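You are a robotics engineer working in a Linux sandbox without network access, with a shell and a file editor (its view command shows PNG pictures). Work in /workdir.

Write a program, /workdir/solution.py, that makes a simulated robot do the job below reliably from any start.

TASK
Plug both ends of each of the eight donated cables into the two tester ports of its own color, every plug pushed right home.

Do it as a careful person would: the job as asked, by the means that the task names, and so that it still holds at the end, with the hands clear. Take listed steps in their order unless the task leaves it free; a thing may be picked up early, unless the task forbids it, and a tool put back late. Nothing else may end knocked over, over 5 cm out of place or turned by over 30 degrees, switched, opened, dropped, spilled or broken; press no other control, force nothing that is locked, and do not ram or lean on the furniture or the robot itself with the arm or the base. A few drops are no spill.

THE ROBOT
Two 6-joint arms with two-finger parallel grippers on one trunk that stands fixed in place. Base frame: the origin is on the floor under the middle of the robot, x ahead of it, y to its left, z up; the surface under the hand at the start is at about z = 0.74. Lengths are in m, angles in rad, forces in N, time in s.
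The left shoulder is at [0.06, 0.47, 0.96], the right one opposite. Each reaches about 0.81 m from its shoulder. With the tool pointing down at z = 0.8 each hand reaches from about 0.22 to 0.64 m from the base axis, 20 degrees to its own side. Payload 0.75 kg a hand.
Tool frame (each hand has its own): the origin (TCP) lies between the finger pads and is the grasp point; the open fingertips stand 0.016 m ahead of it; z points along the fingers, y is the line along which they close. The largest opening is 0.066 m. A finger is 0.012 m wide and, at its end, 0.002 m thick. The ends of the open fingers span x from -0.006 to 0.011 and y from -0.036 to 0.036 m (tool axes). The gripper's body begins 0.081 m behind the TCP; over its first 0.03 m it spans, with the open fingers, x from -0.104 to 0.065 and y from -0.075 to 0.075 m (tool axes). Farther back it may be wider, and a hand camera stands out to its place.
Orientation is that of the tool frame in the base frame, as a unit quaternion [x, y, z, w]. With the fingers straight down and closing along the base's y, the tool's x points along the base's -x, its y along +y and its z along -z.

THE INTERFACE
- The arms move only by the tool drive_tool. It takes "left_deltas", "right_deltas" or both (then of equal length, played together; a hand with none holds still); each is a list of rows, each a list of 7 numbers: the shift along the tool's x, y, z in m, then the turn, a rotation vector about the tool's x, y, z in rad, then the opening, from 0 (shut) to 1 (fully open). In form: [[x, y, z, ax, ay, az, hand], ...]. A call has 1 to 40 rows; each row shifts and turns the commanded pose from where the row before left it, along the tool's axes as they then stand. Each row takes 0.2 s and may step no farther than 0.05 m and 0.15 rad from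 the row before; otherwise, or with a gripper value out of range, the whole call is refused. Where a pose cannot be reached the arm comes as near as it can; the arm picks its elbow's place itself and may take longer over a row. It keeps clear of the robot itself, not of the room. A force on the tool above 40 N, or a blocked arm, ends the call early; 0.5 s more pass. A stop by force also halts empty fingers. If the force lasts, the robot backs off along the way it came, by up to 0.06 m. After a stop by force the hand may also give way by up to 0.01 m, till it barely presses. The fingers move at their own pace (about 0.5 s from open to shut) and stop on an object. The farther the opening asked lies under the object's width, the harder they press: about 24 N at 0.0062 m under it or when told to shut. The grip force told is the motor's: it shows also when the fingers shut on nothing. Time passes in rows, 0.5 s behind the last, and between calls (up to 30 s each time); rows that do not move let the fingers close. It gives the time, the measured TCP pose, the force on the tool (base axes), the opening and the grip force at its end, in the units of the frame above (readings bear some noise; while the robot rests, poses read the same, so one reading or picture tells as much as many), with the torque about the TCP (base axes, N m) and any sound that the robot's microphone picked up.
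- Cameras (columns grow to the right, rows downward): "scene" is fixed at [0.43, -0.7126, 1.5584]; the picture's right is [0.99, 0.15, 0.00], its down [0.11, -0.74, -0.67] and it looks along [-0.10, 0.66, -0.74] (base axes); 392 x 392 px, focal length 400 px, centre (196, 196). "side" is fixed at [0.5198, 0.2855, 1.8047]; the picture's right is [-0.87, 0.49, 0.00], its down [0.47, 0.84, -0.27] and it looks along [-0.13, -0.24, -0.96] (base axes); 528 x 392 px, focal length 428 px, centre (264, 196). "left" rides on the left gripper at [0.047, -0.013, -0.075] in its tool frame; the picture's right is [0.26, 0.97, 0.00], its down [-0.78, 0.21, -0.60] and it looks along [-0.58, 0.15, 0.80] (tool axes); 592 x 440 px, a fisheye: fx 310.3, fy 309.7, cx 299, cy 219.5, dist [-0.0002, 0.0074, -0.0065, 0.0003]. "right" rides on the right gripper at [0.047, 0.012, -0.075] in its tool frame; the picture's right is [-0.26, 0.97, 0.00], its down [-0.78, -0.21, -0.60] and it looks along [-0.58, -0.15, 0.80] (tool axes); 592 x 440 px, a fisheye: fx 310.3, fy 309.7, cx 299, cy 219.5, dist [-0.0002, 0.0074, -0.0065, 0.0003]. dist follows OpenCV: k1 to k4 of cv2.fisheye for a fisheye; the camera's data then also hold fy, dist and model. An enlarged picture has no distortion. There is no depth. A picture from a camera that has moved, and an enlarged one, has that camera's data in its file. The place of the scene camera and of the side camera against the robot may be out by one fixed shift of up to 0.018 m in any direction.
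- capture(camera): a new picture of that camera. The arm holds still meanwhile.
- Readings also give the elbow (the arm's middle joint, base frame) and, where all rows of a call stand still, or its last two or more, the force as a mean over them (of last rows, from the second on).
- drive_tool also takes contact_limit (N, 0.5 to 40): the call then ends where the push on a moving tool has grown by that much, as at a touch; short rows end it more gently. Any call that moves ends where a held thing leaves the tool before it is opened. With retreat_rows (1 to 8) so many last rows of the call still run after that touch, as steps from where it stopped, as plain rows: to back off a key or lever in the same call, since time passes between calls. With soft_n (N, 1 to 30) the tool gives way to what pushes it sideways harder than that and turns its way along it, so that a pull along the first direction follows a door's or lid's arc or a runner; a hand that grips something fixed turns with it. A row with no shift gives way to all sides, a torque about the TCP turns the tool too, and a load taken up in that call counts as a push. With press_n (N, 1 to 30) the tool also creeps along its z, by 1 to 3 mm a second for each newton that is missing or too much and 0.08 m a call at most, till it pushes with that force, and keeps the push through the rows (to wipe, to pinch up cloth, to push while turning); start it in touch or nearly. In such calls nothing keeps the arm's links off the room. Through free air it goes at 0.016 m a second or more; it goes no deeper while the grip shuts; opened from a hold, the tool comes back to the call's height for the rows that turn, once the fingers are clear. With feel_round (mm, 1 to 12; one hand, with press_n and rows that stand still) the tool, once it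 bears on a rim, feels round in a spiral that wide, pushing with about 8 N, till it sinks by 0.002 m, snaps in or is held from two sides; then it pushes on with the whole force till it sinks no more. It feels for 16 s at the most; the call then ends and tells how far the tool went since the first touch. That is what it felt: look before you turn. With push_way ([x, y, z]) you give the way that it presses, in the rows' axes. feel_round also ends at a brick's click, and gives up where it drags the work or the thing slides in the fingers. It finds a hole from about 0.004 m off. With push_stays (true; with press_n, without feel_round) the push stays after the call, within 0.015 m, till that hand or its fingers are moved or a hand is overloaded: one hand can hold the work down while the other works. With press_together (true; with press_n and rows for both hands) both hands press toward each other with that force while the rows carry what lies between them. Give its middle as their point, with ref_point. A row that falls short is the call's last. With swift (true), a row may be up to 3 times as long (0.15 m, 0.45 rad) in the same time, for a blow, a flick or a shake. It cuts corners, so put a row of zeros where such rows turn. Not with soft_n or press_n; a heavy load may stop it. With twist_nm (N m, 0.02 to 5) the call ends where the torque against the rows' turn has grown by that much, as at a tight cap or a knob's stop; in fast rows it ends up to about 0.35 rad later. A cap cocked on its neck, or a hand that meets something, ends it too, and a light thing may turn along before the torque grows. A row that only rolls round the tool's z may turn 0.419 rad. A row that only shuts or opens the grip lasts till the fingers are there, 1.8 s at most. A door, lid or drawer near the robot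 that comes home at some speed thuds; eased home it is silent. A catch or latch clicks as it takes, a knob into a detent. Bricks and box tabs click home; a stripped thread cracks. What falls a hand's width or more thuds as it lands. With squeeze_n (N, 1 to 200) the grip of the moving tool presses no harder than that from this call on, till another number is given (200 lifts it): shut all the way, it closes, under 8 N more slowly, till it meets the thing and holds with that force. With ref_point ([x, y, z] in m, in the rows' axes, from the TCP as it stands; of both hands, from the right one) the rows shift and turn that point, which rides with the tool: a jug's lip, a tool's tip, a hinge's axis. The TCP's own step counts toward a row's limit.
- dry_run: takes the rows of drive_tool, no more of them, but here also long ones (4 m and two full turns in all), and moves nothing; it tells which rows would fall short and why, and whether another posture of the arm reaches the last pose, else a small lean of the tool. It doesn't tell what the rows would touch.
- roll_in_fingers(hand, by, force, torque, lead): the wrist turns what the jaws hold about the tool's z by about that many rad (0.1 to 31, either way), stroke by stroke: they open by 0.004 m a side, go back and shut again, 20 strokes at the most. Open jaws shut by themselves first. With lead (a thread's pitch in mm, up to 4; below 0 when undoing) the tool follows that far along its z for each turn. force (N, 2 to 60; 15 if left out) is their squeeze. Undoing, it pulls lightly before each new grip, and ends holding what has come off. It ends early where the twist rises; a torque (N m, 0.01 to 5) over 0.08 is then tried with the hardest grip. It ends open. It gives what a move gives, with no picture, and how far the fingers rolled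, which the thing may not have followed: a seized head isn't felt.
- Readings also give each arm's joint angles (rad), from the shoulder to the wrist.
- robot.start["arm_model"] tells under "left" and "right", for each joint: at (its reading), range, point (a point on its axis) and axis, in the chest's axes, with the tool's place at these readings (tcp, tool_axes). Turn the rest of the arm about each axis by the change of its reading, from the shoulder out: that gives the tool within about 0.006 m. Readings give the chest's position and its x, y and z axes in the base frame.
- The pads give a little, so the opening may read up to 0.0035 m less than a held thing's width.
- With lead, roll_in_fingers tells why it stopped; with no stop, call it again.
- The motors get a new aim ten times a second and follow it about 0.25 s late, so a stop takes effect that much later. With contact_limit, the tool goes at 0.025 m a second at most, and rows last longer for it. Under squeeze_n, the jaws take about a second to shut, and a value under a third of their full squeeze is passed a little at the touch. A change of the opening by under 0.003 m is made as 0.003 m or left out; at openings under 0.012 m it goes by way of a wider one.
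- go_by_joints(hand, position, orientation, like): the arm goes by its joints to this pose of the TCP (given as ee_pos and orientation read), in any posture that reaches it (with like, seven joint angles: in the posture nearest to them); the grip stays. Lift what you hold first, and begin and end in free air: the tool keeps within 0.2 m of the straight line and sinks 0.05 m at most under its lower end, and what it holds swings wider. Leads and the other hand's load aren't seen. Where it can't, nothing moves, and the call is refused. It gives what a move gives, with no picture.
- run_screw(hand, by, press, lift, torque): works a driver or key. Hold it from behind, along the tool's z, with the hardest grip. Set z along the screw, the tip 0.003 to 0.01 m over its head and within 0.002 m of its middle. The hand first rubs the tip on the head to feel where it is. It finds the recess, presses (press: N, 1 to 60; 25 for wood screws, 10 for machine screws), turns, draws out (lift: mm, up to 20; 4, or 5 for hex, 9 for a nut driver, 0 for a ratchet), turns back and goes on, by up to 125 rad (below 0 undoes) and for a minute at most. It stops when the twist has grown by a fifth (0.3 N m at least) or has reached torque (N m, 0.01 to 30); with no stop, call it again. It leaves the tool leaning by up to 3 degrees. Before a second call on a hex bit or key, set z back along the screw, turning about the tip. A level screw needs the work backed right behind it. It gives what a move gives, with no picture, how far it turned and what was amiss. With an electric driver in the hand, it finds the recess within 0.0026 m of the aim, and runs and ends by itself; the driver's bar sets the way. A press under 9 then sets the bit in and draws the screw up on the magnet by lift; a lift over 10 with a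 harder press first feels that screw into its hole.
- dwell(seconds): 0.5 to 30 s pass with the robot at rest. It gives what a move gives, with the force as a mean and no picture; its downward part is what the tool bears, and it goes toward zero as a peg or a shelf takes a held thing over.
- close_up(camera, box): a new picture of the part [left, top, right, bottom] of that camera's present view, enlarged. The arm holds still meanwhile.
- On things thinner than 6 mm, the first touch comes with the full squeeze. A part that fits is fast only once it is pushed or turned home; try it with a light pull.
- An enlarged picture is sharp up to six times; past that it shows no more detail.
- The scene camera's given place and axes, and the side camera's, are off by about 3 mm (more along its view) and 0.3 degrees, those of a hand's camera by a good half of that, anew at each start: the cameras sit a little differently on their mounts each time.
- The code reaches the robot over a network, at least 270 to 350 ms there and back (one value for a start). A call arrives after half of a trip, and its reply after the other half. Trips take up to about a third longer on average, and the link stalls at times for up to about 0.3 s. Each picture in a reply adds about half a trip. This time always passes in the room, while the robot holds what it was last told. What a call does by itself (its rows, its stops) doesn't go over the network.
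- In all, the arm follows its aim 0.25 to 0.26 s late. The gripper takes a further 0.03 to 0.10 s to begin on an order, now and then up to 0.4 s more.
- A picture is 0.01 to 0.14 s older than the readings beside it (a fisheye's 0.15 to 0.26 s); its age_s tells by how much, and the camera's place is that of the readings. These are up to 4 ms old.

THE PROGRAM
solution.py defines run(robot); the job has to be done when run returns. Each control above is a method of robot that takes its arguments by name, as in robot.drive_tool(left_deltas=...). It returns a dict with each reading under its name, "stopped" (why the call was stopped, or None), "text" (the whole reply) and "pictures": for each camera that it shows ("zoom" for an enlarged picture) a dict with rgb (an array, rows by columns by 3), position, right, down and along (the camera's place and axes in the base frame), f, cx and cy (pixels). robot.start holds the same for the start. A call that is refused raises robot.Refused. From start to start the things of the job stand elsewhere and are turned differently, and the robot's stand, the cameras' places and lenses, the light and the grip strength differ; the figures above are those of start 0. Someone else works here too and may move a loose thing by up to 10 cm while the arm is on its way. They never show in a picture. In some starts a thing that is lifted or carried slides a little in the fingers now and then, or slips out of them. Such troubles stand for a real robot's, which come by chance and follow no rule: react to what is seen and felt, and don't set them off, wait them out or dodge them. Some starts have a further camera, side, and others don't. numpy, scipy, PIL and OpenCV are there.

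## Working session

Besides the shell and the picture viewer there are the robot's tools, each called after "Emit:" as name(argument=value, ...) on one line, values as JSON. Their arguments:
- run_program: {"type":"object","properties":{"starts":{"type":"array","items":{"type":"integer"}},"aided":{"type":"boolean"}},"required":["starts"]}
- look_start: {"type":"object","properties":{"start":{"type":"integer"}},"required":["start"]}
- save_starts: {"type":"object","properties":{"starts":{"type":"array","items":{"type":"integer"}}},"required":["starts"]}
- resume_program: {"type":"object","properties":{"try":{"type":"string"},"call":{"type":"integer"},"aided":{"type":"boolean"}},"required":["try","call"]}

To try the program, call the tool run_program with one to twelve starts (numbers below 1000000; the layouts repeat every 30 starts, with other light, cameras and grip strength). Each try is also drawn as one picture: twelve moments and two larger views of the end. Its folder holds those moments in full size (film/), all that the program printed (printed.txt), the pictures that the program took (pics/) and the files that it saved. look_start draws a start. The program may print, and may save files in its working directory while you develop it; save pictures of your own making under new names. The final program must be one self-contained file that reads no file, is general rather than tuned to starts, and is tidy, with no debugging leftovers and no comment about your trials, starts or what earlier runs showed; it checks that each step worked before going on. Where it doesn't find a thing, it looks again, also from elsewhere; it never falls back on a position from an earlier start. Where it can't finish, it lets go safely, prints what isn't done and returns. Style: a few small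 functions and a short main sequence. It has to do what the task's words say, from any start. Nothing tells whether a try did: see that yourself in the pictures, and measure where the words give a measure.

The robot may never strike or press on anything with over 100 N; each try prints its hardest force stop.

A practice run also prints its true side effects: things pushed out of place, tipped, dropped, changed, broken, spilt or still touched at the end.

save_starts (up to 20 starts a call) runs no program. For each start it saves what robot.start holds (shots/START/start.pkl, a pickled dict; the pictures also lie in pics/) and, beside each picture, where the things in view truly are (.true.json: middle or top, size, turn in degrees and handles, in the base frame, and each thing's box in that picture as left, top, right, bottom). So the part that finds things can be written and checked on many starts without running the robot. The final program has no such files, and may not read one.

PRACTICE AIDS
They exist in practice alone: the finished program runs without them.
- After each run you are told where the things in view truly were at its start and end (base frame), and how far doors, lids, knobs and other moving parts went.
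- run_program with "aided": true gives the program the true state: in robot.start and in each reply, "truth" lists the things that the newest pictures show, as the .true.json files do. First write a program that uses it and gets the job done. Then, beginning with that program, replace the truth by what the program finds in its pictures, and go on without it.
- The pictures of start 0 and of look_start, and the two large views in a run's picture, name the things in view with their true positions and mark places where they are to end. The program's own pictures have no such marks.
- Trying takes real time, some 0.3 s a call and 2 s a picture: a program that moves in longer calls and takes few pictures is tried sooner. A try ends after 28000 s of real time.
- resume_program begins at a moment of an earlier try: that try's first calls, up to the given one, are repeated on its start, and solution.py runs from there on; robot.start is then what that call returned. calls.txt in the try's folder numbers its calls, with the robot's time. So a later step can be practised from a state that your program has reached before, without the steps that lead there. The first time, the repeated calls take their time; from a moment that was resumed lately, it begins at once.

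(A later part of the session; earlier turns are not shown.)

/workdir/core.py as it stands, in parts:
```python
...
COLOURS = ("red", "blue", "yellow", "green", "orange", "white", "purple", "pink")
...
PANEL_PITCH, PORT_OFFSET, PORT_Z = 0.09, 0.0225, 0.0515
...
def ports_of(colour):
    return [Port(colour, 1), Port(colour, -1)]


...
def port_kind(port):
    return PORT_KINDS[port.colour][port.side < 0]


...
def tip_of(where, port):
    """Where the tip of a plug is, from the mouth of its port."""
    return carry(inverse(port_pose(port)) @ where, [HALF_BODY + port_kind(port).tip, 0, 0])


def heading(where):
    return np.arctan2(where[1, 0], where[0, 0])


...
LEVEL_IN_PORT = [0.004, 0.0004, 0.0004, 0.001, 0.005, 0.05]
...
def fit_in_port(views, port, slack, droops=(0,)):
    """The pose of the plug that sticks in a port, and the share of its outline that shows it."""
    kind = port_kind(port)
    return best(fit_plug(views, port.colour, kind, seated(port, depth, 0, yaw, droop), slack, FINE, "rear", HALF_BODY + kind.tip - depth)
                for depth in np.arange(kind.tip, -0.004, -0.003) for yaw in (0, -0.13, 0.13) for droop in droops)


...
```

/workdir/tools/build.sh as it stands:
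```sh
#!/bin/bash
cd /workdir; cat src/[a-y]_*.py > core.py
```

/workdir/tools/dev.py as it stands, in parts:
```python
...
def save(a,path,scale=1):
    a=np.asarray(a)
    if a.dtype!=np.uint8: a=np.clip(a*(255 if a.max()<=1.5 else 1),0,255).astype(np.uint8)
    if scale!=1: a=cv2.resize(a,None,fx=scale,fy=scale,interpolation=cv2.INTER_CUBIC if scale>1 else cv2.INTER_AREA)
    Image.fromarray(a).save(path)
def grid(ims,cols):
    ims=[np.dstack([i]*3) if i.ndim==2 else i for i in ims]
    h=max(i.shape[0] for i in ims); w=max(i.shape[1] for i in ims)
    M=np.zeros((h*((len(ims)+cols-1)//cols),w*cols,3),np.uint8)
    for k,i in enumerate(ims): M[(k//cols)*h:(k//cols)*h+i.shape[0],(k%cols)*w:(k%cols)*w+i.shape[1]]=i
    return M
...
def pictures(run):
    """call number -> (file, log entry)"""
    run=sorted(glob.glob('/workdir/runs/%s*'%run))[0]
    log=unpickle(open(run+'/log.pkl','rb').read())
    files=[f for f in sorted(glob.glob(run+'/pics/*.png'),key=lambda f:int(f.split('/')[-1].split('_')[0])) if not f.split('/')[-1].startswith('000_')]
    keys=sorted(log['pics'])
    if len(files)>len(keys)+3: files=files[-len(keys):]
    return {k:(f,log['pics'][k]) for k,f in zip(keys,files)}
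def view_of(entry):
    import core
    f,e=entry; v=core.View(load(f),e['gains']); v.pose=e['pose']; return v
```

```bash
cd /workdir && cat src/f_act.py
```

```text
# ---------------------------------------------------------------- seeing a plug closely

RESTING = [0.005, 0.005, 1e-4, 1e-4, 1e-4, 0.15]
LOOSE = [0.005, 0.005, 0.003, 0.3, 0.15, 0.15]
JUST_TAKEN = [0.001, 0.001, 0.0004, 0.003, 0.01, 0.003]
FIRM = [0.0005, 0.0003, 0.0005, 0.003, 0.1, 0.003]
SLID = [0.003, 0.001, 0.0015, 0.003, 0.1, 0.003]
LEVEL_IN_PORT = [0.004, 0.0004, 0.0004, 0.001, 0.005, 0.05]
ASKEW_IN_PORT = [0.004, 0.0004, 0.0004, 0.03, 0.1, 0.1]
FINE = (0.003, 0.0015, 0.001)


def best(fits):
    return max(fits, key=lambda fit: fit[1])


def identify(zoom, plug):
    """The kind and pose of a plug that fit the picture best, and how well; lying flat is preferred."""
    fits = []
    for kind in dict.fromkeys(PORT_KINDS[plug.colour]):
        trials = [(0, RESTING, 0.06)] + [(roll, LOOSE, 0) for roll in ((0,) if kind.round else (0, -0.7, 0.7, 1.57))]
        for roll, slack, bonus in trials:
            height = max(abs(np.sin(roll)) * kind.width, np.cos(roll) * kind.height) / 2
            start = pose([*plug.where[:2, 3], height], turn("z", heading(plug.where)) @ turn("x", roll))
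            where, share = fit_plug([zoom], plug.colour, kind, start, slack, (0.005, *FINE))
            fits.append((Plug(plug.colour, kind, where), share + bonus))
    print("  fits", np.round([f[1] for f in fits], 2))  #DEV
    return best(fits)


def points_backward(zoom, plug):
    """Whether the cable shows at the end that was taken for the tip."""
    axis = np.outer([1, -1], np.linspace(0.022, 0.027, 8))[..., None] * FORWARD
    front, rear = colour_signal(zoom.sample(zoom.project(carry(plug.where, axis))), plug.colour).mean(1)
    return front > 1.2 * max(rear, 0.04)


def inspect(hand, plug):
    """Looks at a plug from just above it; gives it as it truly lies and what else lies around it."""
    hovers = [(shifted(tool_pose(plug.where[:3, 3], heading(plug.where) * share, tilt) @ pose([0, 0, -0.08]),
                       UP * 0.08 * (1 - np.cos(tilt))), 10 * (1 - share) + 8 * abs(tilt - 0.25))
              for share in (1, 0.5, 0) for tilt in ALL_TILTS]
    hover, ease = best((hover, -hand.effort(hover) - cost) for hover, cost in hovers)
    if ease == -np.inf:
        raise Setback("the plug is out of reach")
    hand.opening = 0.05
    hand.travel(hover)
    table = TableMap(hand.look())
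    near = [where for _, where in spot_plugs(table, plug.colour) if distance(where, plug.where) < 0.02]
    zoom = hand.look_at(plug.where[:3, 3], 0.036)
    seen, share = identify(zoom, plug)
    if share < 0.8 and near:
        seen, share = best([(seen, share), identify(zoom, plug._replace(where=near[0]))])
    if points_backward(zoom, seen):
        seen, share = identify(zoom, seen._replace(where=seen.where @ pose(rotation=turn("z", np.pi))))
    print("  inspect", seen.kind.name, fmt(seen.where), "share %.2f" % share)  #DEV
    draw(seen.kind, seen.where)  #DEV
    if share < 0.45:
        raise Mirage(plug)
    for part in (body_points(seen.kind), SLEEVE):
        table.erase(hand.view, carry(seen.where, part))
    return seen._replace(where=top_up(seen.where, seen.kind)), table


def measure(hand, slack):
    """Finds where the held plug sits between the fingers now; it may have slid or swung there."""
    expected = hand.pose @ hand.held
    zoom = hand.look_at(expected[:3, 3], 0.03)

    def fit(start, slack):
        return fit_plug([zoom], hand.plug.colour, hand.plug.kind, start, slack, FINE, "ends")

    where, share = fit(expected, slack)
    if share < 0.25 or distance(where, expected) > 0.002:
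        where, share = best([(where, share + 0.02)] + [fit(expected @ twist([x, 0, 0, 0, pitch, 0]), SLID)
                                                       for x in (0, -0.004, 0.004, -0.008, 0.008) for pitch in (0, -0.25, 0.25)])
    draw(hand.plug.kind, expected, where)  #DEV
    print("  measure", fmt(inverse(expected) @ where), "share %.2f" % share)  #DEV
    if share < 0.19:
        raise Setback("the plug doesn't show in the fingers")
    hand.held = inverse(hand.pose) @ where


def fit_in_port(views, port, slack, droops=(0,)):
    """The pose of the plug that sticks in a port, and the share of its outline that shows it."""
    kind = port_kind(port)
    return best(fit_plug(views, port.colour, kind, seated(port, depth, 0, yaw, droop), slack, FINE, "rear", HALF_BODY + kind.tip - depth)
                for depth in np.arange(kind.tip, -0.004, -0.003) for yaw in (0, -0.13, 0.13) for droop in droops)


def view_panel(hand, colour):
    hand.opening = FULL_OPENING
    hand.travel(min((tool_pose([-0.1, panel_y(colour), 0.14], 0, tilt) for tilt in TILTS[1:]), key=lambda tool: hand.effort(tool) // 35))
    hand.look()
    return hand.look_at(np.array([-0.02, panel_y(colour), PORT_Z]), 0.05)


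# ---------------------------------------------------------------- moving a plug

LIFT, PAD_GIVE = 0.018, 0.0011


def pick(hand, plug, table, tilt, skew, along):
    """Brings the open fingers down on either side of a plug, clear of its neighbours, and shuts them."""
    left, right = np.clip((finger_gaps(table, plug, along) - 0.0025) / 2, 0.0015, 0.0045)
    where = skewed(plug.where, skew)
    tool = grip_pose(where @ pose([0, (left - right) / 2, 0]), tilt, along)
    hand.opening = 2 * half_width(plug.kind, along) / np.cos(skew) + 0.012 * np.tan(skew) + left + right
    hand.move(shifted(tool @ pose([0, 0, -0.028]), 0.03 * UP), tool @ pose([0, 0, -0.028]))
    lead = hand.arrive(tool @ pose([0, 0, -0.019]), tool[:3, 2], 0.0008, 3)
    hand.command(hand.angles_for(tool) + lead, stride=0.005, soft_n=30, contact_limit=15)
    print("  at grip", fmt(inverse(tool) @ hand.pose), hand.reply["stopped"])  #DEV
    if hand.misses(tool) > 0.007:
        raise Setback("the fingers met something")
    hand.grip(0.0)
    print("  width %.1f of %.1f" % (1000 * hand.width, 1000 * plug.kind.width), "along", 1000 * along, "gaps", 1000 * finger_gaps(table, plug, along))  #DEV
    if hand.width < 0.002:
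        raise Setback("the fingers missed the plug")
    held = inverse(hand.pose) @ where
    hand.plug = plug
    hand.held = pose(held[:3, 3] * (1, 0, 1), FINGERS_DOWN @ turn("y", -np.arctan2(-held[2, 0], -held[0, 0])))


def route(hand, goal, shut_lanes):
    """Poses that take the held plug low over the table to goal, passing plugged cables at their far end."""
    start = hand.pose @ hand.held
    height = max(start[2, 3] + 0.008, goal[2, 3])
    line = np.linspace(start[:3, 3], goal[:3, 3], 30)
    if not any(in_lane(line, colour).any() for colour in shut_lanes):
        return [at_height(start, height), goal]
    x = min(start[0, 3], LOOP_X + 0.02)
    height = max(height, 0.045 if x > LOOP_X - 0.01 else 0)
    return [at_height(start, height), pose([x, start[1, 3], height], start[:3, :3]), pose([x, goal[1, 3], height], goal[:3, :3]), goal]


def let_go(hand):
    hand.plug = None
    hand.grip(min(max(hand.width + 0.009, 0.018), FULL_OPENING))
    back = hand.pose @ pose([0, 0, -0.02])
    hand.move(back, at_height(back, max(TRAVEL_Z, back[2, 3] + 0.02)))


def lay(hand, place, shut_lanes):
    """Sets the held plug down; a flat one that was taken standing on its edge is tipped over."""
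    kind = hand.plug.kind
    if not kind.round and abs(hand.width + PAD_GIVE - kind.height) < 0.0006:
        place = min((shifted(place, 0.01 * UP) @ pose(rotation=turn("x", roll)) for roll in (0.85, -0.85, 0)),
                    key=lambda place: hand.effort(place @ inverse(hand.held)) // 80)
    lowest = carry(place @ inverse(hand.held), FINGER_TIPS)[:, 2].min()
    hand.bring(*route(hand, shifted(place, UP * LIFT), shut_lanes), shifted(place, UP * max(0.0005, 0.002 - lowest)))
    let_go(hand)


# ---------------------------------------------------------------- plugging in

STEP, MOST_FORCE, ENTERED = 0.002, 28, 0.003
AIMS = np.array([(0, 0, 0), (0, 0.0006, -0.0008), (0, -0.0006, 0.0008), (0, 0.0006, 0.0008), (0, -0.0006, -0.0008)])
WIGGLES = np.array([(0, 3, 0), (0, -3, 0), (0, 4.5, 0), (0, -4.5, 0), (0, 0, 5), (0, 0, -5), (0, 3, 0), (0, -3, 0)])


def tip_offset(hand, port):
    return tip_of(hand.pose @ hand.held, port)


def axis_of(hand, port, roll, aside):
    """The tool's pose as a function of the held plug's depth in the port."""
    return lambda depth: shifted(seated(port, depth, roll), aside) @ inverse(hand.held)


def approach(hand, port, roll, aside):
    """Lines the tip up just before the mouth; gives the joint lead that keeps it moving straight."""
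    axis = axis_of(hand, port, roll, aside)
    hand.move(axis(-0.02))
    hand.look()
    for _ in range(3):
        lead = hand.arrive(axis(-0.008), FORWARD, 0.0005, 2)
        for depth in (-0.005, -0.003, -0.0015):
            goal = hand.angles_for(axis(depth))
            hand.follow(goal + lead, stride=0.003, soft_n=30)
            lead = lead + 0.5 * (goal - hand.angles)
        print("   near", np.round(1000 * (tip_offset(hand, port) - aside), 1))  #DEV
        if np.linalg.norm((tip_offset(hand, port) - aside)[1:]) < 0.0007:
            break
    return lead


def push(hand, port, roll, aside, lead, first_force=8, overshoot=0.002):
    """Pushes straight in, by short steps and with growing force, till the plug snaps home, sticks or slips.

    A tip that sticks at the mouth is wiggled.
    """
    axis, force, trim, wiggles = axis_of(hand, port, roll, aside), 0.0, np.zeros(6), 0
    offset, sideways = tip_offset(hand, port) - aside, np.zeros(3)
    trace = ""  #DEV
    for _ in range(50):
        depth, here = offset[0], hand.angles_for(axis(offset[0]))
        trim = 0.8 * trim + 0.3 * (here - hand.angles)
        load = hand.read[:3, :3] @ hand.pose[:3, :3].T @ (force * FORWARD + sideways)
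        strain = load @ hand.chain.forward(here)[1][:3] / STIFFNESS
        if hand.command(hand.angles_for(axis(depth + STEP)) + lead + trim + strain, stride=0.003, soft_n=30):
            return
        offset = tip_offset(hand, port) - aside
        trace += " %.1f,%.1f,%.1f@%d/%d%s" % (*(1000 * tip_offset(hand, port)), force, np.linalg.norm(hand.wrench[:3]), "w" * sideways.any())  #DEV
        limit = min(first_force + 6000 * max(offset[0] - 0.0015, 0), MOST_FORCE) if offset[0] > -0.0015 else 4
        stuck = force >= limit and offset[0] - depth < 0.0004
        if (hand.snapped or offset[0] > port_kind(port).tip + overshoot or abs(offset[1:]).max() > 0.004
                or np.linalg.norm(hand.wrench[:3]) > 37 or (stuck and (abs(offset[0]) > ENTERED or wiggles == len(WIGGLES)))):
            break
        sideways, wiggles = (WIGGLES[wiggles], wiggles + 1) if stuck else (np.zeros(3), wiggles)
        force = np.clip(force + 1500 * (0.0015 - offset[0] + depth), 0, limit) * (force > 0 or offset[0] > -0.001 or offset[0] - depth < 0.0002)
    print("  push" + trace, "SNAP" if hand.snapped else "no")  #DEV
    here = hand.angles_for(axis(offset[0]))
    hand.command(here + lead - FRICTION * np.sign(hand.angles_for(axis(offset[0] + STEP)) - here) + trim, stride=0.003, soft_n=30)


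def insert(hand, port, roll, shut_lanes):
    """Brings the held plug to its port, pushes it in as far as it goes and lets go."""
    if abs(hand.width + PAD_GIVE - hand.plug.kind.width) > 0.0008:
        raise Setback("the fingers don't hold the plug by its sides")
    measure(hand, JUST_TAKEN)
    low = at_height(seated(port, -0.025 if hand.held[2, 0] < 0.5 else -0.045), 0.021)
    hand.bring(*route(hand, low, shut_lanes))
    for aim in AIMS:
        hand.look()
        measure(hand, FIRM)
        if hand.effort(seated(port, None, roll) @ inverse(hand.held)) > 60:
            raise Setback("the plug has swung in the fingers")
        hand.snapped, aside = False, aim + (0, hand.bias, 0)
        push(hand, port, roll, aside, approach(hand, port, roll, aside))
        if hand.snapped:
            hand.bias += 0.35 * (np.clip(tip_offset(hand, port)[1], -0.001, 0.0013) - hand.bias)
        if hand.snapped or tip_offset(hand, port)[0] > ENTERED:
            return let_go(hand)
        hand.bring(seated(port, -0.015, roll), low, stride=0.006)
    raise Setback("the plug won't go in")


def hold_sleeve(tilt):
    return hold(tilt, ON_SLEEVE) @ pose([0.002, 0, 0.006])


def press_home(hand, port, zoom):
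    """Straightens a plug that is part of the way in and pushes it from behind its shoulder, where the fingers can't slip."""
    (effort, roll), tilt = min(zip(port_efforts(hand, port, hold_sleeve), TILTS))
    if effort == np.inf:
        raise Setback("the port is out of reach")
    where = fit_in_port([zoom], port, LEVEL_IN_PORT)[0]
    hand.opening = 0.05
    hand.travel(at_height(seated(port, tip_of(where, port)[0] - 0.03, roll) @ hold_sleeve(tilt), TRAVEL_Z))
    hand.look()
    where, share = fit_in_port([zoom, hand.look_at(where[:3, 3], 0.035)], port, ASKEW_IN_PORT, (0, 0.15))
    draw(port_kind(port), where)  #DEV
    print("  askew", fmt(inverse(seated(port)) @ where), np.round(1000 * tip_of(where, port), 1), "share %.2f" % share)  #DEV
    straight = seated(port, tip_of(where, port)[0], roll)
    tool = shifted(straight, carry(where, ON_SLEEVE * FORWARD) - carry(straight, ON_SLEEVE * FORWARD)) @ hold_sleeve(tilt)
    hand.opening, behind = 0.024, shifted(tool, -0.008 * FORWARD)
    hand.move(at_height(behind, TRAVEL_Z), behind)
    lead = hand.arrive(tool, FORWARD, 0.0008, 3)
    hand.grip(0.0)
    print("  press width %.1f" % (1000 * hand.width), "tilt %d" % np.degrees(tilt), fmt(inverse(tool) @ hand.pose))  #DEV
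    hand.held, hand.snapped = inverse(hold_sleeve(tilt)), False
    if 0.002 < hand.width < 0.0095:
        hand.follow(hand.angles_for(straight @ hold_sleeve(tilt)) + lead, stride=0.003, soft_n=30)
        push(hand, port, roll, np.array([0, hand.bias, 0]), lead, MOST_FORCE, 0.01)
    let_go(hand)
```

```bash
cd /workdir && cat src/g_job.py src/y_dev.py
```

```text
# ---------------------------------------------------------------- the job

ORDER = (0, 1, 2, 7, 6, 5, 3, 4)
PORTS = [port for colour in range(8) for port in ports_of(colour)]


class Bench:
    """The two hands, the state of the ports, what was last seen on the table and what has been tried on this cable."""

    def __init__(self, robot):
        self.hands = [Hand(robot, "left"), Hand(robot, "right")]
        self.filled, self.snapped, self.pressed, self.home = set(), set(), set(), set()
        self.plugs, self.mirages, self.tables, self.efforts, self.tried = [], [], [], {}, Counter()

    def use(self, hand):
        for other in self.hands:
            if other is not hand and not other.parked:
                other.travel(self.parking(other))
                other.parked = True
        return hand

    def parking(self, hand):
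        return tool_pose([-0.2, self.middle() + 0.33 * hand.sign, 0.25])

    def hand_near(self, y):
        return self.hands[int(y < self.middle())]

    def middle(self):
        """Where the robot's middle plane meets the tester."""
        return np.mean([carry(hand.calibration.origin(), [0.4, 0, TABLE_Z])[1] for hand in self.hands])

    def shut_lanes(self, but=None):
        return {port.colour for port in self.filled} - {but}

    def open_ports(self, colour):
        return [port for port in ports_of(colour) if port not in self.filled]

    def loose(self, colour):
        return [plug for plug in self.plugs if plug.colour == colour]


def calibrate(bench):
    """Each hand looks at the tester from several places, which shows how its arm's readings are off."""
    for hand in bench.hands:
        bench.use(hand)
        for x, y, z, yaw in ((-0.25, 0.3, 0.2, 0), (-0.25, 0.18, 0.18, 0.26), (-0.25, 0.05, 0.18, -0.17),
                             (-0.13, 0.1, 0.11, 0.17), (-0.12, 0.28, 0.1, -0.17)):
            hand.travel(tool_pose([x, bench.middle() + hand.sign * y, z], hand.sign * yaw, 0.3))
            hand.look()
    bench.efforts = {(hand.side, port): port_efforts(hand, port) for hand in bench.hands for port in PORTS}


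def overlaps(plug, others):
    """Whether one of the others, of the same colour, takes up the same place."""
    return any(other.colour == plug.colour and np.all(abs(inverse(other.where) @ plug.where)[:2, 3] < (0.024, 0.011))
               for other in others)


def survey(bench, colour):
    """Finds the loose plugs around a colour's ports, looking farther afield till that colour's are all seen."""
    bench.tables, sightings = [], []
    lane = np.clip(panel_y(colour), -0.28, 0.28)
    for count, (x, aside) in enumerate(((-0.25, 0), (-0.15, 0), (-0.2, 0.12), (-0.2, -0.12), (-0.2, 0.3), (-0.2, -0.3))):
        y = np.clip(lane + aside, -0.38, 0.38)
        hand = bench.use(bench.hand_near(y))
        hand.opening = FULL_OPENING
        hand.travel(min((tool_pose([x, y, 0.19], 0, tilt) for tilt in ALL_TILTS[3:7]), key=lambda tool: hand.effort(tool) // 35))
        bench.tables.append(TableMap(hand.look()))
        sightings += [(score, Plug(c, PORT_KINDS[c][0], where)) for c in range(8) if bench.open_ports(c)
                      for score, where in spot_plugs(bench.tables[-1], c) if abs(where[1, 3] - y) < 0.25]
        bench.plugs = []
        for score, plug in sorted(sightings, key=lambda sighting: -sighting[0]):
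            if (score > (1.0 if count < 3 else 0.85) and len(bench.loose(plug.colour)) < len(bench.open_ports(plug.colour))
                    and not overlaps(plug, bench.plugs + bench.mirages)):
                bench.plugs.append(plug)
        if count and len(bench.loose(colour)) == len(bench.open_ports(colour)):
            break
    print(" survey", count + 1, *["%s(%d %d %d)" % (COLOURS[p.colour][:3], *(1000 * p.where[:2, 3]), np.degrees(heading(p.where))) for p in sorted(bench.plugs, key=lambda p: p.colour) if abs(p.where[1, 3] - lane) < 0.2])  #DEV


def free_places(bench, plug, wish, shut_lanes):
    """Places where a plug can be laid down, the best first."""
    points = np.mgrid[BACK_X - 0.01:-0.09:0.01, -0.42:0.421:0.01].reshape(2, -1).T
    cost = np.linalg.norm(points - wish, axis=1)
    for table in bench.tables:
        others = cv2.blur((table.things & (table.labels != plug.colour)).astype(np.float32), (33, 45))
        cost += 0.3 * table.read(others, points) / len(bench.tables)
    for colour in shut_lanes:
        cost[np.any([in_lane(points + margin, colour) for margin in ((0.02, 0), (0, 0.012), (0, -0.012))], axis=0)] = np.inf
    for other in bench.plugs:
        if not overlaps(other, [plug]):
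            cost[np.all(abs(points - other.where[:2, 3]) < (0.055, 0.033), axis=1)] = np.inf
    return [pose([*points[i], plug.kind.height / 2]) for i in np.argsort(cost)[:150] if cost[i] < np.inf]


def inserter(bench, where, port, lenience=0):
    """The hand that can take a plug from there and push it into the port with ease, if there is one."""
    hand, ease = best((hand, -plan_insertion(hand, where, bench.efforts[hand.side, port])[0]) for hand in bench.hands)
    easiest = min(min(bench.efforts[hand.side, port])[0] for hand in bench.hands)
    return hand if -ease < (1.2 + 0.3 * lenience) * max(31, easiest + 3) else None


def relocate(bench, plug, wish, shut_lanes, port=None):
    """Lays a plug down near the wished place; with a port, where it can be taken to that port from."""
    hand = bench.use(min(bench.hands, key=lambda hand: min(plan_handling(hand, plug.where)[0], 90)
                         + min(plan_handling(hand, pose([*wish, 0.006]))[0], 45)))
    plug, table = inspect(hand, plug)
    along, places = plan_grip(table, plug), free_places(bench, plug, wish, shut_lanes)
    handy = (place for place in places[:40] if port is None or all(
        inserter(bench, place @ twist([-0.012, 0, 0, 0, 0, yaw]), port) for yaw in (-0.2, 0.2)))
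    for place in chain(handy, places, (place @ twist([0, 0, 0, 0, 0, heading(plug.where) / 2]) for place in places[:20])):
        if min(hand.effort(grip_pose(place, tilt)) for tilt in ALL_TILTS[3::2]) < 40:
            effort, tilt, skew = plan_handling(hand, plug.where, place, along)
            if effort < 90:
                print("  to", fmt(place)[:2], hand.side, "tilt %d skew %d" % (np.degrees(tilt), np.degrees(skew)))  #DEV
                pick(hand, plug, table, tilt, skew, along)
                return lay(hand, place, bench.shut_lanes(plug.colour))
    raise Setback("there is no place to lay the plug")


def plug_in(bench, plug, port):
    """Takes a plug to its port, or first to where a hand can do that."""
    hand, along = inserter(bench, plug.where, port, bench.tried[port]), ON_BODY
    if hand:
        plug, table = inspect(bench.use(hand), plug)
        port = port if plug.kind == port_kind(port) else Port(port.colour, -port.side)
        along = plan_grip(table, plug)
    if not hand or not inserter(bench, plug.where, port, bench.tried[port] + 0.2) or along == ON_SLEEVE:
        bench.tried[port] += 1
        return relocate(bench, plug, (-0.14, port_pose(port)[1, 3]), bench.shut_lanes(plug.colour), port)
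    effort, tilt, roll = plan_insertion(hand, plug.where, bench.efforts[hand.side, port])
    print("  insert", port, hand.side, "effort %.0f tilt %d roll %d" % (effort, np.degrees(tilt), np.degrees(roll)))  #DEV
    if port in bench.filled or effort == np.inf:
        raise Setback("the plug can't be taken to its port")
    pick(hand, plug, table, tilt, 0, along)
    insert(hand, port, roll, bench.shut_lanes(plug.colour))
    bench.filled.add(port)
    if hand.snapped:
        bench.snapped.add(port)


def next_step(bench, colour):
    """Does the one thing that this cable needs next: makes room for it, or plugs one end in."""
    survey(bench, colour)
    outward = 1 if panel_y(colour) > 0 else -1
    mine = sorted(bench.loose(colour), key=lambda plug: -outward * plug.where[1, 3])
    port = max(bench.open_ports(colour), key=lambda port: outward * port.side)
    in_the_way = [plug for plug in bench.plugs if plug.colour != colour and in_lane(plug.where[:3, 3], colour)]
    if not mine:
        raise Setback("the plug can't be found")
    if in_the_way and bench.tried["clearing"] < 5:
        bench.tried["clearing"] += 1
        plug = max(in_the_way, key=lambda plug: plug.where[0, 3])
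        print(" clear", COLOURS[plug.colour])  #DEV
        return relocate(bench, plug, (BACK_X, plug.where[1, 3]), bench.shut_lanes() | {colour})
    if len(mine) == 2 and outward * (port_pose(port)[1, 3] - mine[1].where[1, 3]) < 0.025 and bench.tried["spreading"] < 3:
        bench.tried["spreading"] += 1
        print(" spread")  #DEV
        room = 0.05 if colour + outward in bench.shut_lanes() else 0.08
        wish = (min(mine[1].where[0, 3], -0.1), port_pose(port)[1, 3] - outward * room)
        return relocate(bench, mine[1], wish, bench.shut_lanes(colour))
    plug_in(bench, mine[0], port)


def review(bench, colour):
    """Sees which of a colour's ports have a plug and which of those are right home; gives the picture."""
    zoom = view_panel(bench.use(bench.hand_near(panel_y(colour))), colour)
    for port in ports_of(colour):
        where, share = fit_in_port([zoom], port, LEVEL_IN_PORT)
        print("  port", port.side, fmt(inverse(seated(port)) @ where), "share %.2f" % share)  #DEV
        short = port_kind(port).tip - tip_of(where, port)[0] if share > 0.14 else np.inf
        for record in (bench.filled, bench.home) + (bench.snapped, bench.pressed) * bool(short > 0.0025):
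            record.discard(port)
        if short < np.inf:
            bench.filled.add(port)
        if port in bench.snapped or (port in bench.pressed and short < 0.0015):
            bench.home.add(port)
    return zoom


def finish(bench, port, zoom):
    """Presses a plug home that is only part of the way in."""
    bench.tried["pressing", port] += 1
    hand = bench.use(min(bench.hands, key=lambda hand: min(bench.efforts[hand.side, port])))
    press_home(hand, port, zoom)
    (bench.snapped if hand.snapped else bench.pressed).add(port)


def put_down(bench, hand):
    """Draws the held plug back from the tester and lays it at a free place."""
    back = shifted(hand.pose, FORWARD * min(0, -0.08 - hand.pose[0, 3]))
    hand.move(back, stride=0.01)
    where, shut_lanes = hand.pose @ hand.held, bench.shut_lanes(hand.plug.colour)
    places = free_places(bench, hand.plug, (-0.14, where[1, 3]), shut_lanes)[::3]
    lay(hand, next((place for place in places if hand.effort(place @ inverse(hand.held)) < 60), at_height(where, 0.007)), shut_lanes)


def recover(bench):
    """Sets down whatever a hand still holds and takes the hands up out of the way."""
    for hand in bench.hands:
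        for attempt in range(4):
            try:
                if hand.plug and hand.width > 0.002 and attempt < 2:
                    put_down(bench, hand)
                if attempt < 3 and (hand.pose[2, 3] < TRAVEL_Z - 0.02 or not hand.opening):
                    let_go(hand)
                if attempt > 1 or hand.angles[4] < 0 or abs(hand.angles[3]) > 1.7 or distance(hand.aim, hand.read) > 0.025:
                    hand.straighten(bench.parking(hand))
                break
            except (Setback, hand.robot.Refused) as reason:
                print("  recover", reason)  #DEV


def plug_cable(bench, colour):
    """Works on one cable till both its plugs are seen to be home or too much has gone wrong.

    Tells whether there was nothing to do.
    """
    bench.tried, bench.mirages, unsure = Counter(), [], colour in bench.shut_lanes()
    for step in range(18):
        print(COLOURS[colour], "t=%d" % max(h.reply["time_s"] for h in bench.hands), mark(bench))  #DEV
        try:
            if unsure or not bench.open_ports(colour) or bench.filled.intersection(ports_of(colour)) - bench.snapped - bench.home:
                zoom, unsure = review(bench, colour), False
            loose = [port for port in ports_of(colour) if port in bench.filled - bench.home - bench.snapped
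                     and bench.tried["pressing", port] < 3]
            if loose:
                finish(bench, loose[0], zoom)
            elif bench.open_ports(colour):
                next_step(bench, colour)
            else:
                return step == 0
        except Mirage as mirage:
            print("  MIRAGE")  #DEV
            bench.mirages.append(mirage.args[0])
        except (Setback, bench.hands[0].robot.Refused) as reason:
            print("  SETBACK", reason)  #DEV
            recover(bench)
            bench.tried["setbacks"], unsure = bench.tried["setbacks"] + 1, True
            if bench.tried["setbacks"] > 3:
                break
    return False


def run(robot):
    bench = Bench(robot)
    calibrate(bench)
    for _ in range(LOG.get("rounds", 3)):
        if all([plug_cable(bench, colour) for colour in LOG.get("order", ORDER)]):
            break
    bench.use(None)
    for port in PORTS:
        if port not in bench.home:
            print(f"Not done: the {COLOURS[port.colour]} plug in the {'left' if port.side > 0 else 'right'} port isn't home.")


# DEV
import pickle, time
np.set_printoptions(precision=2, suppress=True, linewidth=200)
LOG = {"pics": {}, "calls": 0, "t0": time.time()}


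def fmt(T):
    return np.round(np.r_[T[:3, 3] * 1000, np.degrees(Rotation.from_matrix(T[:3, :3]).as_euler("xyz"))], 1)


def mark(bench):
    robots = [h.robot for h in bench.hands]
    for h in bench.hands:
        h.robot = None
    tables, bench.tables = bench.tables, []
    views = [h.view for h in bench.hands]
    import copy
    for h in bench.hands:
        h.view = copy.copy(h.view); h.view.rgb = None; h.reply = {k: v for k, v in h.reply.items() if k != "pictures"}
    state = pickle.dumps(bench)
    for h, v in zip(bench.hands, views):
        h.view = v
    bench.tables = tables
    for h, r in zip(bench.hands, robots):
        h.robot = r
    import zlib
    open("state_%d.z" % LOG["calls"], "wb").write(zlib.compress(state, 1))
    pickle.dump(LOG, open("log.pkl", "wb"))
    return "call %d real %d" % (LOG["calls"], time.time() - LOG["t0"])


class Counted:
    def __init__(self, robot):
        self.robot, self.start, self.Refused = robot, robot.start, robot.Refused

    def __getattr__(self, name):
        def call(**kw):
            LOG["calls"] += 1
            return getattr(self.robot, name)(**kw)
        return call


def logged(method):
    def wrapped(hand, *args):
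        view = method(hand, *args)
        LOG["pics"][LOG["calls"]] = dict(pose=view.pose, tool=hand.pose, gains=view.gains, side=hand.side, kind=method.__name__, args=args)
        return view
    return wrapped


def draw(kind, *wheres):
    LOG["pics"][max(LOG["pics"])]["draw"] = [(kind, w, c) for w, c in zip(wheres[::-1], ((0, 255, 255), (255, 0, 255)))]


_drive = Hand.drive


def drive(hand, steps, **options):
    before = hand.angles
    out = _drive(hand, steps, **options)
    LOG.setdefault("drives", []).append(dict(call=LOG["calls"], side=hand.side, before=before, aim=hand.chain.solve(hand.aim, hand.angles)[0],
        angles=hand.angles, wrench=hand.wrench, held=hand.held, plug=hand.plug, snapped=hand.snapped, options=options, rows=len(steps), t=hand.reply["time_s"], real=time.time(), pose=hand.pose, width=hand.width, stopped=out))
    return out


Hand.drive = drive
Hand.look, Hand.look_at = logged(Hand.look), logged(Hand.look_at)
_run = run


def run(robot):
    try:
        _run(Counted(robot))
    finally:
        print("cpu %d" % time.process_time())
        print((" " * 100 + "\n") * 40)
        pickle.dump(LOG, open("log.pkl", "wb"))
```

```bash
cd /workdir && cat tools/dev.py tools/brief.py tools/pics.py tools/t_port.py tools/t_push.py; ls runs; nproc; free -g
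```

```text
import json, numpy as np, cv2, glob, pickle
from PIL import Image
np.set_printoptions(precision=4,suppress=True,linewidth=170)
def load(path):
    path=path.replace('.png','')
    d=json.load(open(path+'.json')); d={k:(np.array(v) if isinstance(v,list) else v) for k,v in d.items()}
    d['rgb']=np.array(Image.open(path+'.png').convert('RGB')); return d
def save(a,path,scale=1):
    a=np.asarray(a)
    if a.dtype!=np.uint8: a=np.clip(a*(255 if a.max()<=1.5 else 1),0,255).astype(np.uint8)
    if scale!=1: a=cv2.resize(a,None,fx=scale,fy=scale,interpolation=cv2.INTER_CUBIC if scale>1 else cv2.INTER_AREA)
    Image.fromarray(a).save(path)
def grid(ims,cols):
    ims=[np.dstack([i]*3) if i.ndim==2 else i for i in ims]
    h=max(i.shape[0] for i in ims); w=max(i.shape[1] for i in ims)
    M=np.zeros((h*((len(ims)+cols-1)//cols),w*cols,3),np.uint8)
    for k,i in enumerate(ims): M[(k//cols)*h:(k//cols)*h+i.shape[0],(k%cols)*w:(k%cols)*w+i.shape[1]]=i
    return M
class _U(pickle.Unpickler):
    def find_class(self, module, name):
        return super().find_class('core' if module.startswith('core') else module, name)
def unpickle(data):
    import io; return _U(io.BytesIO(data)).load()
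def folder(run): return sorted(glob.glob('/workdir/runs/%s*'%run))[0]
def log_of(run): return unpickle(open(folder(run)+'/log.pkl','rb').read())
def pictures(run):
    """call number -> (file, log entry)"""
    run=sorted(glob.glob('/workdir/runs/%s*'%run))[0]
    log=unpickle(open(run+'/log.pkl','rb').read())
    files=[f for f in sorted(glob.glob(run+'/pics/*.png'),key=lambda f:int(f.split('/')[-1].split('_')[0])) if not f.split('/')[-1].startswith('000_')]
    keys=sorted(log['pics'])
    if len(files)>len(keys)+3: files=files[-len(keys):]
    return {k:(f,log['pics'][k]) for k,f in zip(keys,files)}
def view_of(entry):
    import core
    f,e=entry; v=core.View(load(f),e['gains']); v.pose=e['pose']; return v
import sys,re,glob
f=sorted(glob.glob('/workdir/runs/%s*'%sys.argv[1]))[0]+'/printed.txt'
lo=int(sys.argv[2]) if len(sys.argv)>2 else 0; hi=int(sys.argv[3]) if len(sys.argv)>3 else 99999
skip=('fits','at grip','near') if len(sys.argv)<5 else ()
call=0
for l in open(f):
    l=l.rstrip()
    m=re.search(r'call (\d+) real',l)
    if m: call=int(m.group(1)); l=l[:l.index(' real')]
    if not l or not lo<=call<=hi or l.strip().startswith(skip): continue
    if l.startswith('  push') and skip:
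        t=l.split()[1:]
        if len(t)>7: l='  push '+' '.join(t[:2]+['..%d..'%len(t)]+t[-4:])
    print(re.sub(r'\s+',' ',l).replace('[ ','[').replace('Port(colour=','P(').replace('side=','')[:260])
"""usage: pics.py run first-last|a,b,c [zoom|full|all] [cols] [height] -> v/a.png"""
import sys; sys.path[:0]=['/workdir','/workdir/tools']
from dev import *
import core
P=pictures(sys.argv[1]); want=set()
for part in sys.argv[2].split(','):
    a=[int(x) for x in part.split('-')]; want|=set(range(a[0],a[-1]+1))
which=sys.argv[3] if len(sys.argv)>3 else 'all'; cols=int(sys.argv[4]) if len(sys.argv)>4 else 4; h=int(sys.argv[5]) if len(sys.argv)>5 else 300
ims=[]
for n,(f,e) in P.items():
    if n in want and (which=='all' or (which=='zoom')==('zoom' in f)):
        im=np.array(Image.open(f).convert('RGB')); k=h/im.shape[0]; im=cv2.resize(im,None,fx=k,fy=k,interpolation=cv2.INTER_AREA)
        for kind,where,col in e.get('draw',[]):
            for p in core.outline(view_of((f,e)),kind,where,60)[1]: cv2.circle(im,(int(p[0]*k),int(p[1]*k)),1,col,-1)
        cv2.putText(im,str(n),(3,15),0,0.5,(0,255,255),1); ims.append(im)
save(grid(ims,cols),'v/a.png'); print(len(ims))
import sys; sys.path[:0]=['/workdir','/workdir/tools']
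from dev import *
from core import *
P=pictures(sys.argv[1]); ims=[]
for a in sys.argv[2:]:
    n,c=[int(x) for x in a.split(':')]
    v=view_of(P[n]); im=(v.rgb/v.rgb.max()*255).astype(np.uint8).copy(); k=700/im.shape[0]; im=cv2.resize(im,None,fx=k,fy=k)
    for s in (1,-1):
        port=Port(c,s)
        for p in outline(v,port_kind(port),seated(port),80)[1]: cv2.circle(im,(int(p[0]*k),int(p[1]*k)),1,(0,255,255),-1)
    ims.append(im)
save(grid(ims,2),'v/a.png')
import sys,re,glob
want=sys.argv[2].split(',')
for d in sorted(glob.glob('/workdir/runs/%s*'%sys.argv[1])):
    kind=None
    for l in open(d+'/printed.txt'):
        if l.startswith('  inspect'): kind=l.split('[')[0][10:].strip()
        if l.startswith('  insert'): head=re.sub(r'Port\(colour=|side=','',l.strip()); first=True
        if kind in want:
            if l.startswith('  insert'): print(d[-6:],kind,head)
            if l.startswith('   near'): print('     ',l.strip())
            if l.startswith('  push'):
                t=[x.split('/')[0] for x in l.split()[1:]]
                print('      push',' '.join(t if len(t)<12 else t[:7]+['..']+t[-4:]))
            if l.startswith('  felt'): print('     ',l.strip()[:40])
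            if l.startswith('  press width'): print('     ',l.strip())
003_start0
004_start0
005_start0
006_start0
006_start1
007_start0
008_start0
009_start0
009_start7
010_start2
011_start2
012_start2
013_start2
014_start2
015_start2
016_start2
017_start8
018_start8
019_start0
019_start2
019_start3
020_start2
021_start0
021_start1
021_start2
021_start3
021_start5
021_start8
022_start2
023_start0
024_start2
2
               total        used        free      shared  buff/cache   available
Mem:               3           0           3           0           0           3
Swap:              0           0           0
```

```bash
cd /workdir && bash tools/build.sh && cat > tools/t_review.py <<'EOF'
import sys; sys.path[:0]=['/workdir','/workdir/tools']
from dev import *
from core import *
import time
for run in sys.argv[1:]:
    P=pictures(run)
    for n,(f,e) in P.items():
        if e['kind']=='look_at' and abs(e['args'][0][2]-PORT_Z)<1e-6 and abs(e['args'][0][0]+0.02)<1e-6:
            c=int(round(3.5-e['args'][0][1]/PANEL_PITCH)); v=view_of((f,e)); out=[]
            t=time.time()
            for port in ports_of(c):
                w,s=fit_in_port([v],port,LEVEL_IN_PORT)
                out.append("short %.1f share %.2f yaw %.0f"%(1000*(port_kind(port).tip-tip_of(w,port)[0]),s,np.degrees(heading(w))))
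            # empty neighbours?
            print(run,n,COLOURS[c],out,"%.1fs"%(time.time()-t),flush=True)
EOF
python3 tools/t_review.py 021_start0 021_start1 021_start2
```

```text
021_start0 95 red ['short 1.1 share 0.30 yaw 2', 'short 0.0 share 0.00 yaw 0'] 0.1s
021_start0 148 red ['short 1.2 share 0.31 yaw 1', 'short 0.5 share 0.32 yaw -9'] 0.2s
021_start0 165 red ['short 1.0 share 0.30 yaw 0', 'short 0.3 share 0.31 yaw -9'] 0.1s
021_start0 182 red ['short 1.1 share 0.29 yaw 0', 'short 0.4 share 0.32 yaw -9'] 0.1s
021_start0 311 blue ['short 0.3 share 0.33 yaw -1', 'short -0.7 share 0.38 yaw -0'] 0.2s
021_start0 438 yellow ['short 1.3 share 0.26 yaw -1', 'short 1.6 share 0.28 yaw -0'] 0.3s
021_start0 464 yellow ['short 1.0 share 0.26 yaw -1', 'short 0.3 share 0.27 yaw -1'] 0.3s
021_start0 584 pink ['short -0.7 share 0.29 yaw -1', 'short -0.5 share 0.26 yaw -0'] 0.2s
021_start0 697 purple ['short 0.2 share 0.23 yaw -0', 'short 1.1 share 0.28 yaw 0'] 0.2s
021_start0 768 white ['short -0.3 share 0.29 yaw -0', 'short -0.2 share 0.23 yaw -0'] 0.2s
021_start0 800 green ['short 0.0 share 0.00 yaw 0', 'short 0.0 share 0.00 yaw 0'] 0.0s
021_start0 869 green ['short 5.0 share 0.35 yaw -2', 'short 0.0 share 0.00 yaw 0'] 0.1s
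021_start0 897 green ['short 5.5 share 0.35 yaw 6', 'short 0.0 share 0.00 yaw 0'] 0.2s
021_start0 958 orange ['short 0.0 share 0.00 yaw 0', 'short 0.0 share 0.00 yaw 0'] 0.2s
021_start0 975 orange ['short 0.0 share 0.00 yaw 0', 'short 0.0 share 0.00 yaw 0'] 0.2s
021_start0 995 orange ['short 0.0 share 0.00 yaw 0', 'short 0.0 share 0.00 yaw 0'] 0.2s
021_start1 112 red ['short 1.3 share 0.30 yaw 1', 'short -0.2 share 0.28 yaw 0'] 0.3s
021_start1 129 blue ['short 0.0 share 0.00 yaw 0', 'short 0.0 share 0.00 yaw 0'] 0.1s
021_start1 200 blue ['short 0.7 share 0.30 yaw -1', 'short 0.0 share 0.00 yaw 0'] 0.3s
021_start1 218 blue ['short 0.7 share 0.31 yaw -1', 'short 0.0 share 0.00 yaw 0'] 0.1s
021_start1 308 yellow ['short -0.1 share 0.24 yaw -1', 'short 11.5 share 0.26 yaw -2'] 0.3s
021_start1 339 yellow ['short -0.3 share 0.24 yaw -1', 'short -0.3 share 0.27 yaw -0'] 0.7s
021_start1 414 pink ['short 0.0 share 0.00 yaw 0', 'short 3.9 share 0.28 yaw -1'] 0.2s
021_start1 474 pink ['short -0.4 share 0.29 yaw -1', 'short 1.3 share 0.28 yaw -1'] 0.3s
021_start1 574 purple ['short 1.9 share 0.28 yaw 0', 'short 0.1 share 0.28 yaw -1'] 0.2s
021_start1 604 purple ['short 0.9 share 0.28 yaw -0', 'short 0.1 share 0.27 yaw -1'] 0.4s
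021_start1 633 purple ['short -0.0 share 0.28 yaw -0', 'short -0.3 share 0.28 yaw -0'] 0.4s
021_start1 689 white ['short 0.0 share 0.00 yaw 0', 'short 0.0 share 0.00 yaw 0'] 0.1s
021_start1 796 white ['short -0.6 share 0.36 yaw 1', 'short 0.6 share 0.23 yaw 3'] 0.3s
021_start1 900 green ['short 0.2 share 0.31 yaw 1', 'short 0.0 share 0.00 yaw 0'] 0.2s
021_start1 945 green ['short 0.6 share 0.34 yaw -1', 'short -0.2 share 0.37 yaw 0'] 0.2s
021_start1 987 orange ['short 0.0 share 0.00 yaw 0', 'short 0.0 share 0.00 yaw 0'] 0.2s
021_start1 1025 orange ['short 0.0 share 0.00 yaw 0', 'short 0.0 share 0.00 yaw 0'] 0.1s
021_start1 1044 orange ['short 0.0 share 0.00 yaw 0', 'short 0.0 share 0.00 yaw 0'] 0.1s
021_start2 145 red ['short -0.1 share 0.28 yaw 0', 'short -0.3 share 0.27 yaw -0'] 0.1s
021_start2 247 blue ['short 0.9 share 0.28 yaw -1', 'short 0.5 share 0.29 yaw -0'] 0.1s
021_start2 294 yellow ['short 3.7 share 0.27 yaw -1', 'short 0.0 share 0.00 yaw 0'] 0.3s
021_start2 374 yellow ['short -0.0 share 0.25 yaw -1', 'short 0.7 share 0.28 yaw -1'] 0.3s
021_start2 486 pink ['short -0.8 share 0.30 yaw -0', 'short 0.7 share 0.28 yaw -1'] 0.3s
021_start2 595 purple ['short 3.2 share 0.28 yaw -2', 'short 0.6 share 0.27 yaw -1'] 0.4s
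021_start2 609 purple ['short 4.7 share 0.28 yaw -1', 'short 0.4 share 0.27 yaw -0'] 0.4s
021_start2 625 purple ['short 4.7 share 0.28 yaw -2', 'short 0.0 share 0.27 yaw -1'] 0.4s
021_start2 639 purple ['short 5.1 share 0.28 yaw -2', 'short 0.2 share 0.28 yaw -1'] 0.3s
021_start2 654 purple ['short 5.5 share 0.28 yaw -2', 'short 0.3 share 0.27 yaw -0'] 0.2s
021_start2 669 purple ['short 6.1 share 0.28 yaw -2', 'short 0.7 share 0.28 yaw -0'] 0.2s
021_start2 684 purple ['short 6.6 share 0.28 yaw -3', 'short 0.7 share 0.28 yaw -0'] 0.4s
021_start2 698 purple ['short 6.7 share 0.28 yaw -0', 'short 0.7 share 0.28 yaw -1'] 0.3s
021_start2 712 purple ['short 6.9 share 0.26 yaw -1', 'short 0.6 share 0.28 yaw -0'] 0.2s
021_start2 727 purple ['short 7.8 share 0.28 yaw -3', 'short 0.6 share 0.28 yaw -0'] 0.3s
021_start2 739 purple ['short 7.9 share 0.27 yaw -2', 'short 0.5 share 0.28 yaw 0'] 0.2s
021_start2 753 purple ['short 7.6 share 0.27 yaw 3', 'short 0.6 share 0.28 yaw -0'] 0.4s
021_start2 766 purple ['short 8.8 share 0.28 yaw 0', 'short 0.7 share 0.28 yaw -1'] 0.3s
021_start2 779 purple ['short 8.9 share 0.28 yaw 1', 'short 0.8 share 0.28 yaw -0'] 0.3s
021_start2 792 purple ['short 8.6 share 0.26 yaw 0', 'short 0.4 share 0.28 yaw -0'] 0.3s
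021_start2 805 purple ['short 8.8 share 0.27 yaw 0', 'short 0.7 share 0.28 yaw -1'] 0.2s
021_start2 818 purple ['short 8.9 share 0.28 yaw 0', 'short 0.8 share 0.28 yaw -1'] 0.2s
021_start2 831 purple ['short 8.7 share 0.28 yaw 0', 'short 0.5 share 0.28 yaw -1'] 0.2s
021_start2 929 white ['short -0.3 share 0.21 yaw 15', 'short 0.9 share 0.27 yaw 1'] 0.1s
021_start2 948 white ['short -0.6 share 0.22 yaw 15', 'short 0.9 share 0.28 yaw -0'] 0.1s
021_start2 967 white ['short 0.0 share 0.00 yaw 0', 'short 0.8 share 0.28 yaw 1'] 0.2s
021_start2 986 white ['short 0.3 share 0.21 yaw 15', 'short 1.2 share 0.26 yaw 1'] 0.1s
021_start2 1168 green ['short 0.2 share 0.32 yaw -1', 'short -0.6 share 0.38 yaw -1'] 0.2s
021_start2 1288 orange ['short 5.2 share 0.31 yaw -1', 'short -0.3 share 0.28 yaw -1'] 0.8s
021_start2 1316 orange ['short 0.2 share 0.28 yaw -2', 'short -0.3 share 0.28 yaw 2'] 0.7s
```

```bash
cd /workdir && python3 tools/t_port.py 021_start2 929:5 967:5 && cp v/a.png v/b.png && python3 tools/t_port.py 021_start0 148:0 182:0 && python3 - <<'EOF'
import sys; sys.path[:0]=['/workdir/tools']
from dev import *
a=np.array(Image.open('/workdir/v/a.png')); b=np.array(Image.open('/workdir/v/b.png'))
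save(grid([a,b],1),'/workdir/v/a.png',0.75)
EOF
python3 tools/brief.py 021_start2 850 1000; python3 tools/brief.py 021_start0 95 190
```

```text
white t=1332 call 880
 survey 2 gre(-73 -67 0) gre(-87 -23 -150) ora(-139 25 15) ora(-127 64 15) whi(-55 -85 29)
 inspect USB-C [-58.3 -85.1 4.8 0.5 -0.2 30.3] share 0.81
 insert P(5, 1) right effort 32 tilt 40 roll 0
 width 12.8 of 14.0 along -8.0
 measure [1. 0.1 0.8 -0. -0.8 0. ] share 0.27
 measure [-0.2 0.7 -0.7 0. -0.2 -0. ] share 0.35
 push -1.0,0.2,-0.2@0/11 -0.8,0.4,-0.2@0/12 ..12.. 1.1,1.4,-0.3@5/11 1.2,1.4,-0.4@5/11 1.2,1.4,-0.4@5/13 no
 felt [2.9 1.6 -1.8] False None ['the right tool went since the first touch: [0.0018, -0.0024, -0.0003]']
 push 3.0,1.1,-1.9@0/19 3.0,1.2,-2.1@2/18 3.3,1.8,-3.5@4/12 3.4,1.8,-4.0@6/17 3.3,1.7,-4.6@8/13 3.6,1.7,-6.0@10/13 no
 port 1 [0. 0. 0. 0. 0. 0.] share 0.00
 port -1 [-1.1 0. -0. 0. 0. 0.2] share 0.26
white t=1425 call 929
 survey 6 gre(-79 -22 0) gre(-73 -65 0) ora(-139 24 15) ora(-126 62 7)
 SETBACK the plug can't be found
white t=1456 call 945
 port 1 [0. 0. 0. 0. 0. 0.] share 0.00
 port -1 [-0.9 0. -0. 0. 0. 0.3] share 0.27
 survey 6 gre(-79 -22 0) gre(-73 -65 0) ora(-139 24 15) ora(-126 63 15)
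 SETBACK the plug can't be found
white t=1492 call 964
 port 1 [0. 0. 0. 0. 0. 0.] share 0.00
 port -1 [-1. -0. 0. 0. 0. 0.3] share 0.28
 survey 6 gre(-79 -22 0) gre(-73 -64 0) ora(-126 63 15) ora(-139 24 15)
 SETBACK the plug can't be found
white t=1527 call 983
 port 1 [0. 0. 0. 0. 0. 0.] share 0.00
 port -1 [-1.2 0. -0. 0. 0. 0.4] share 0.27
 survey 6 gre(-73 -65 0) gre(-78 -22 0) ora(-139 25 15) ora(-126 63 15)
 SETBACK the plug can't be found
red t=246 call 145
 port 1 [-1.1 -0.2 -0.1 -0. -0. 0.3] share 0.30
 port -1 [0. 0. 0. 0. 0. 0.] share 0.00
 survey 6 blu(-190 380 -15) blu(-212 337 -15) yel(-43 185 7) yel(-46 151 7)
 SETBACK the plug can't be found
red t=272 call 161
 port 1 [-0.9 -0. -0.1 -0. -0. 0.2] share 0.30
 port -1 [0. 0. 0. 0. 0. 0.] share 0.00
 survey 6 blu(-190 380 -15) blu(-212 337 -7) yel(-47 151 7) yel(-43 185 7)
 SETBACK the plug can't be found
red t=303 call 178
 port 1 [-1. 0. -0.1 -0. -0. 0.2] share 0.29
 port -1 [0. 0. 0. 0. 0. 0.] share 0.00
 survey 6 blu(-190 380 -15) blu(-212 337 -7) yel(-47 151 7) yel(-42 185 0)
 SETBACK the plug can't be found
```

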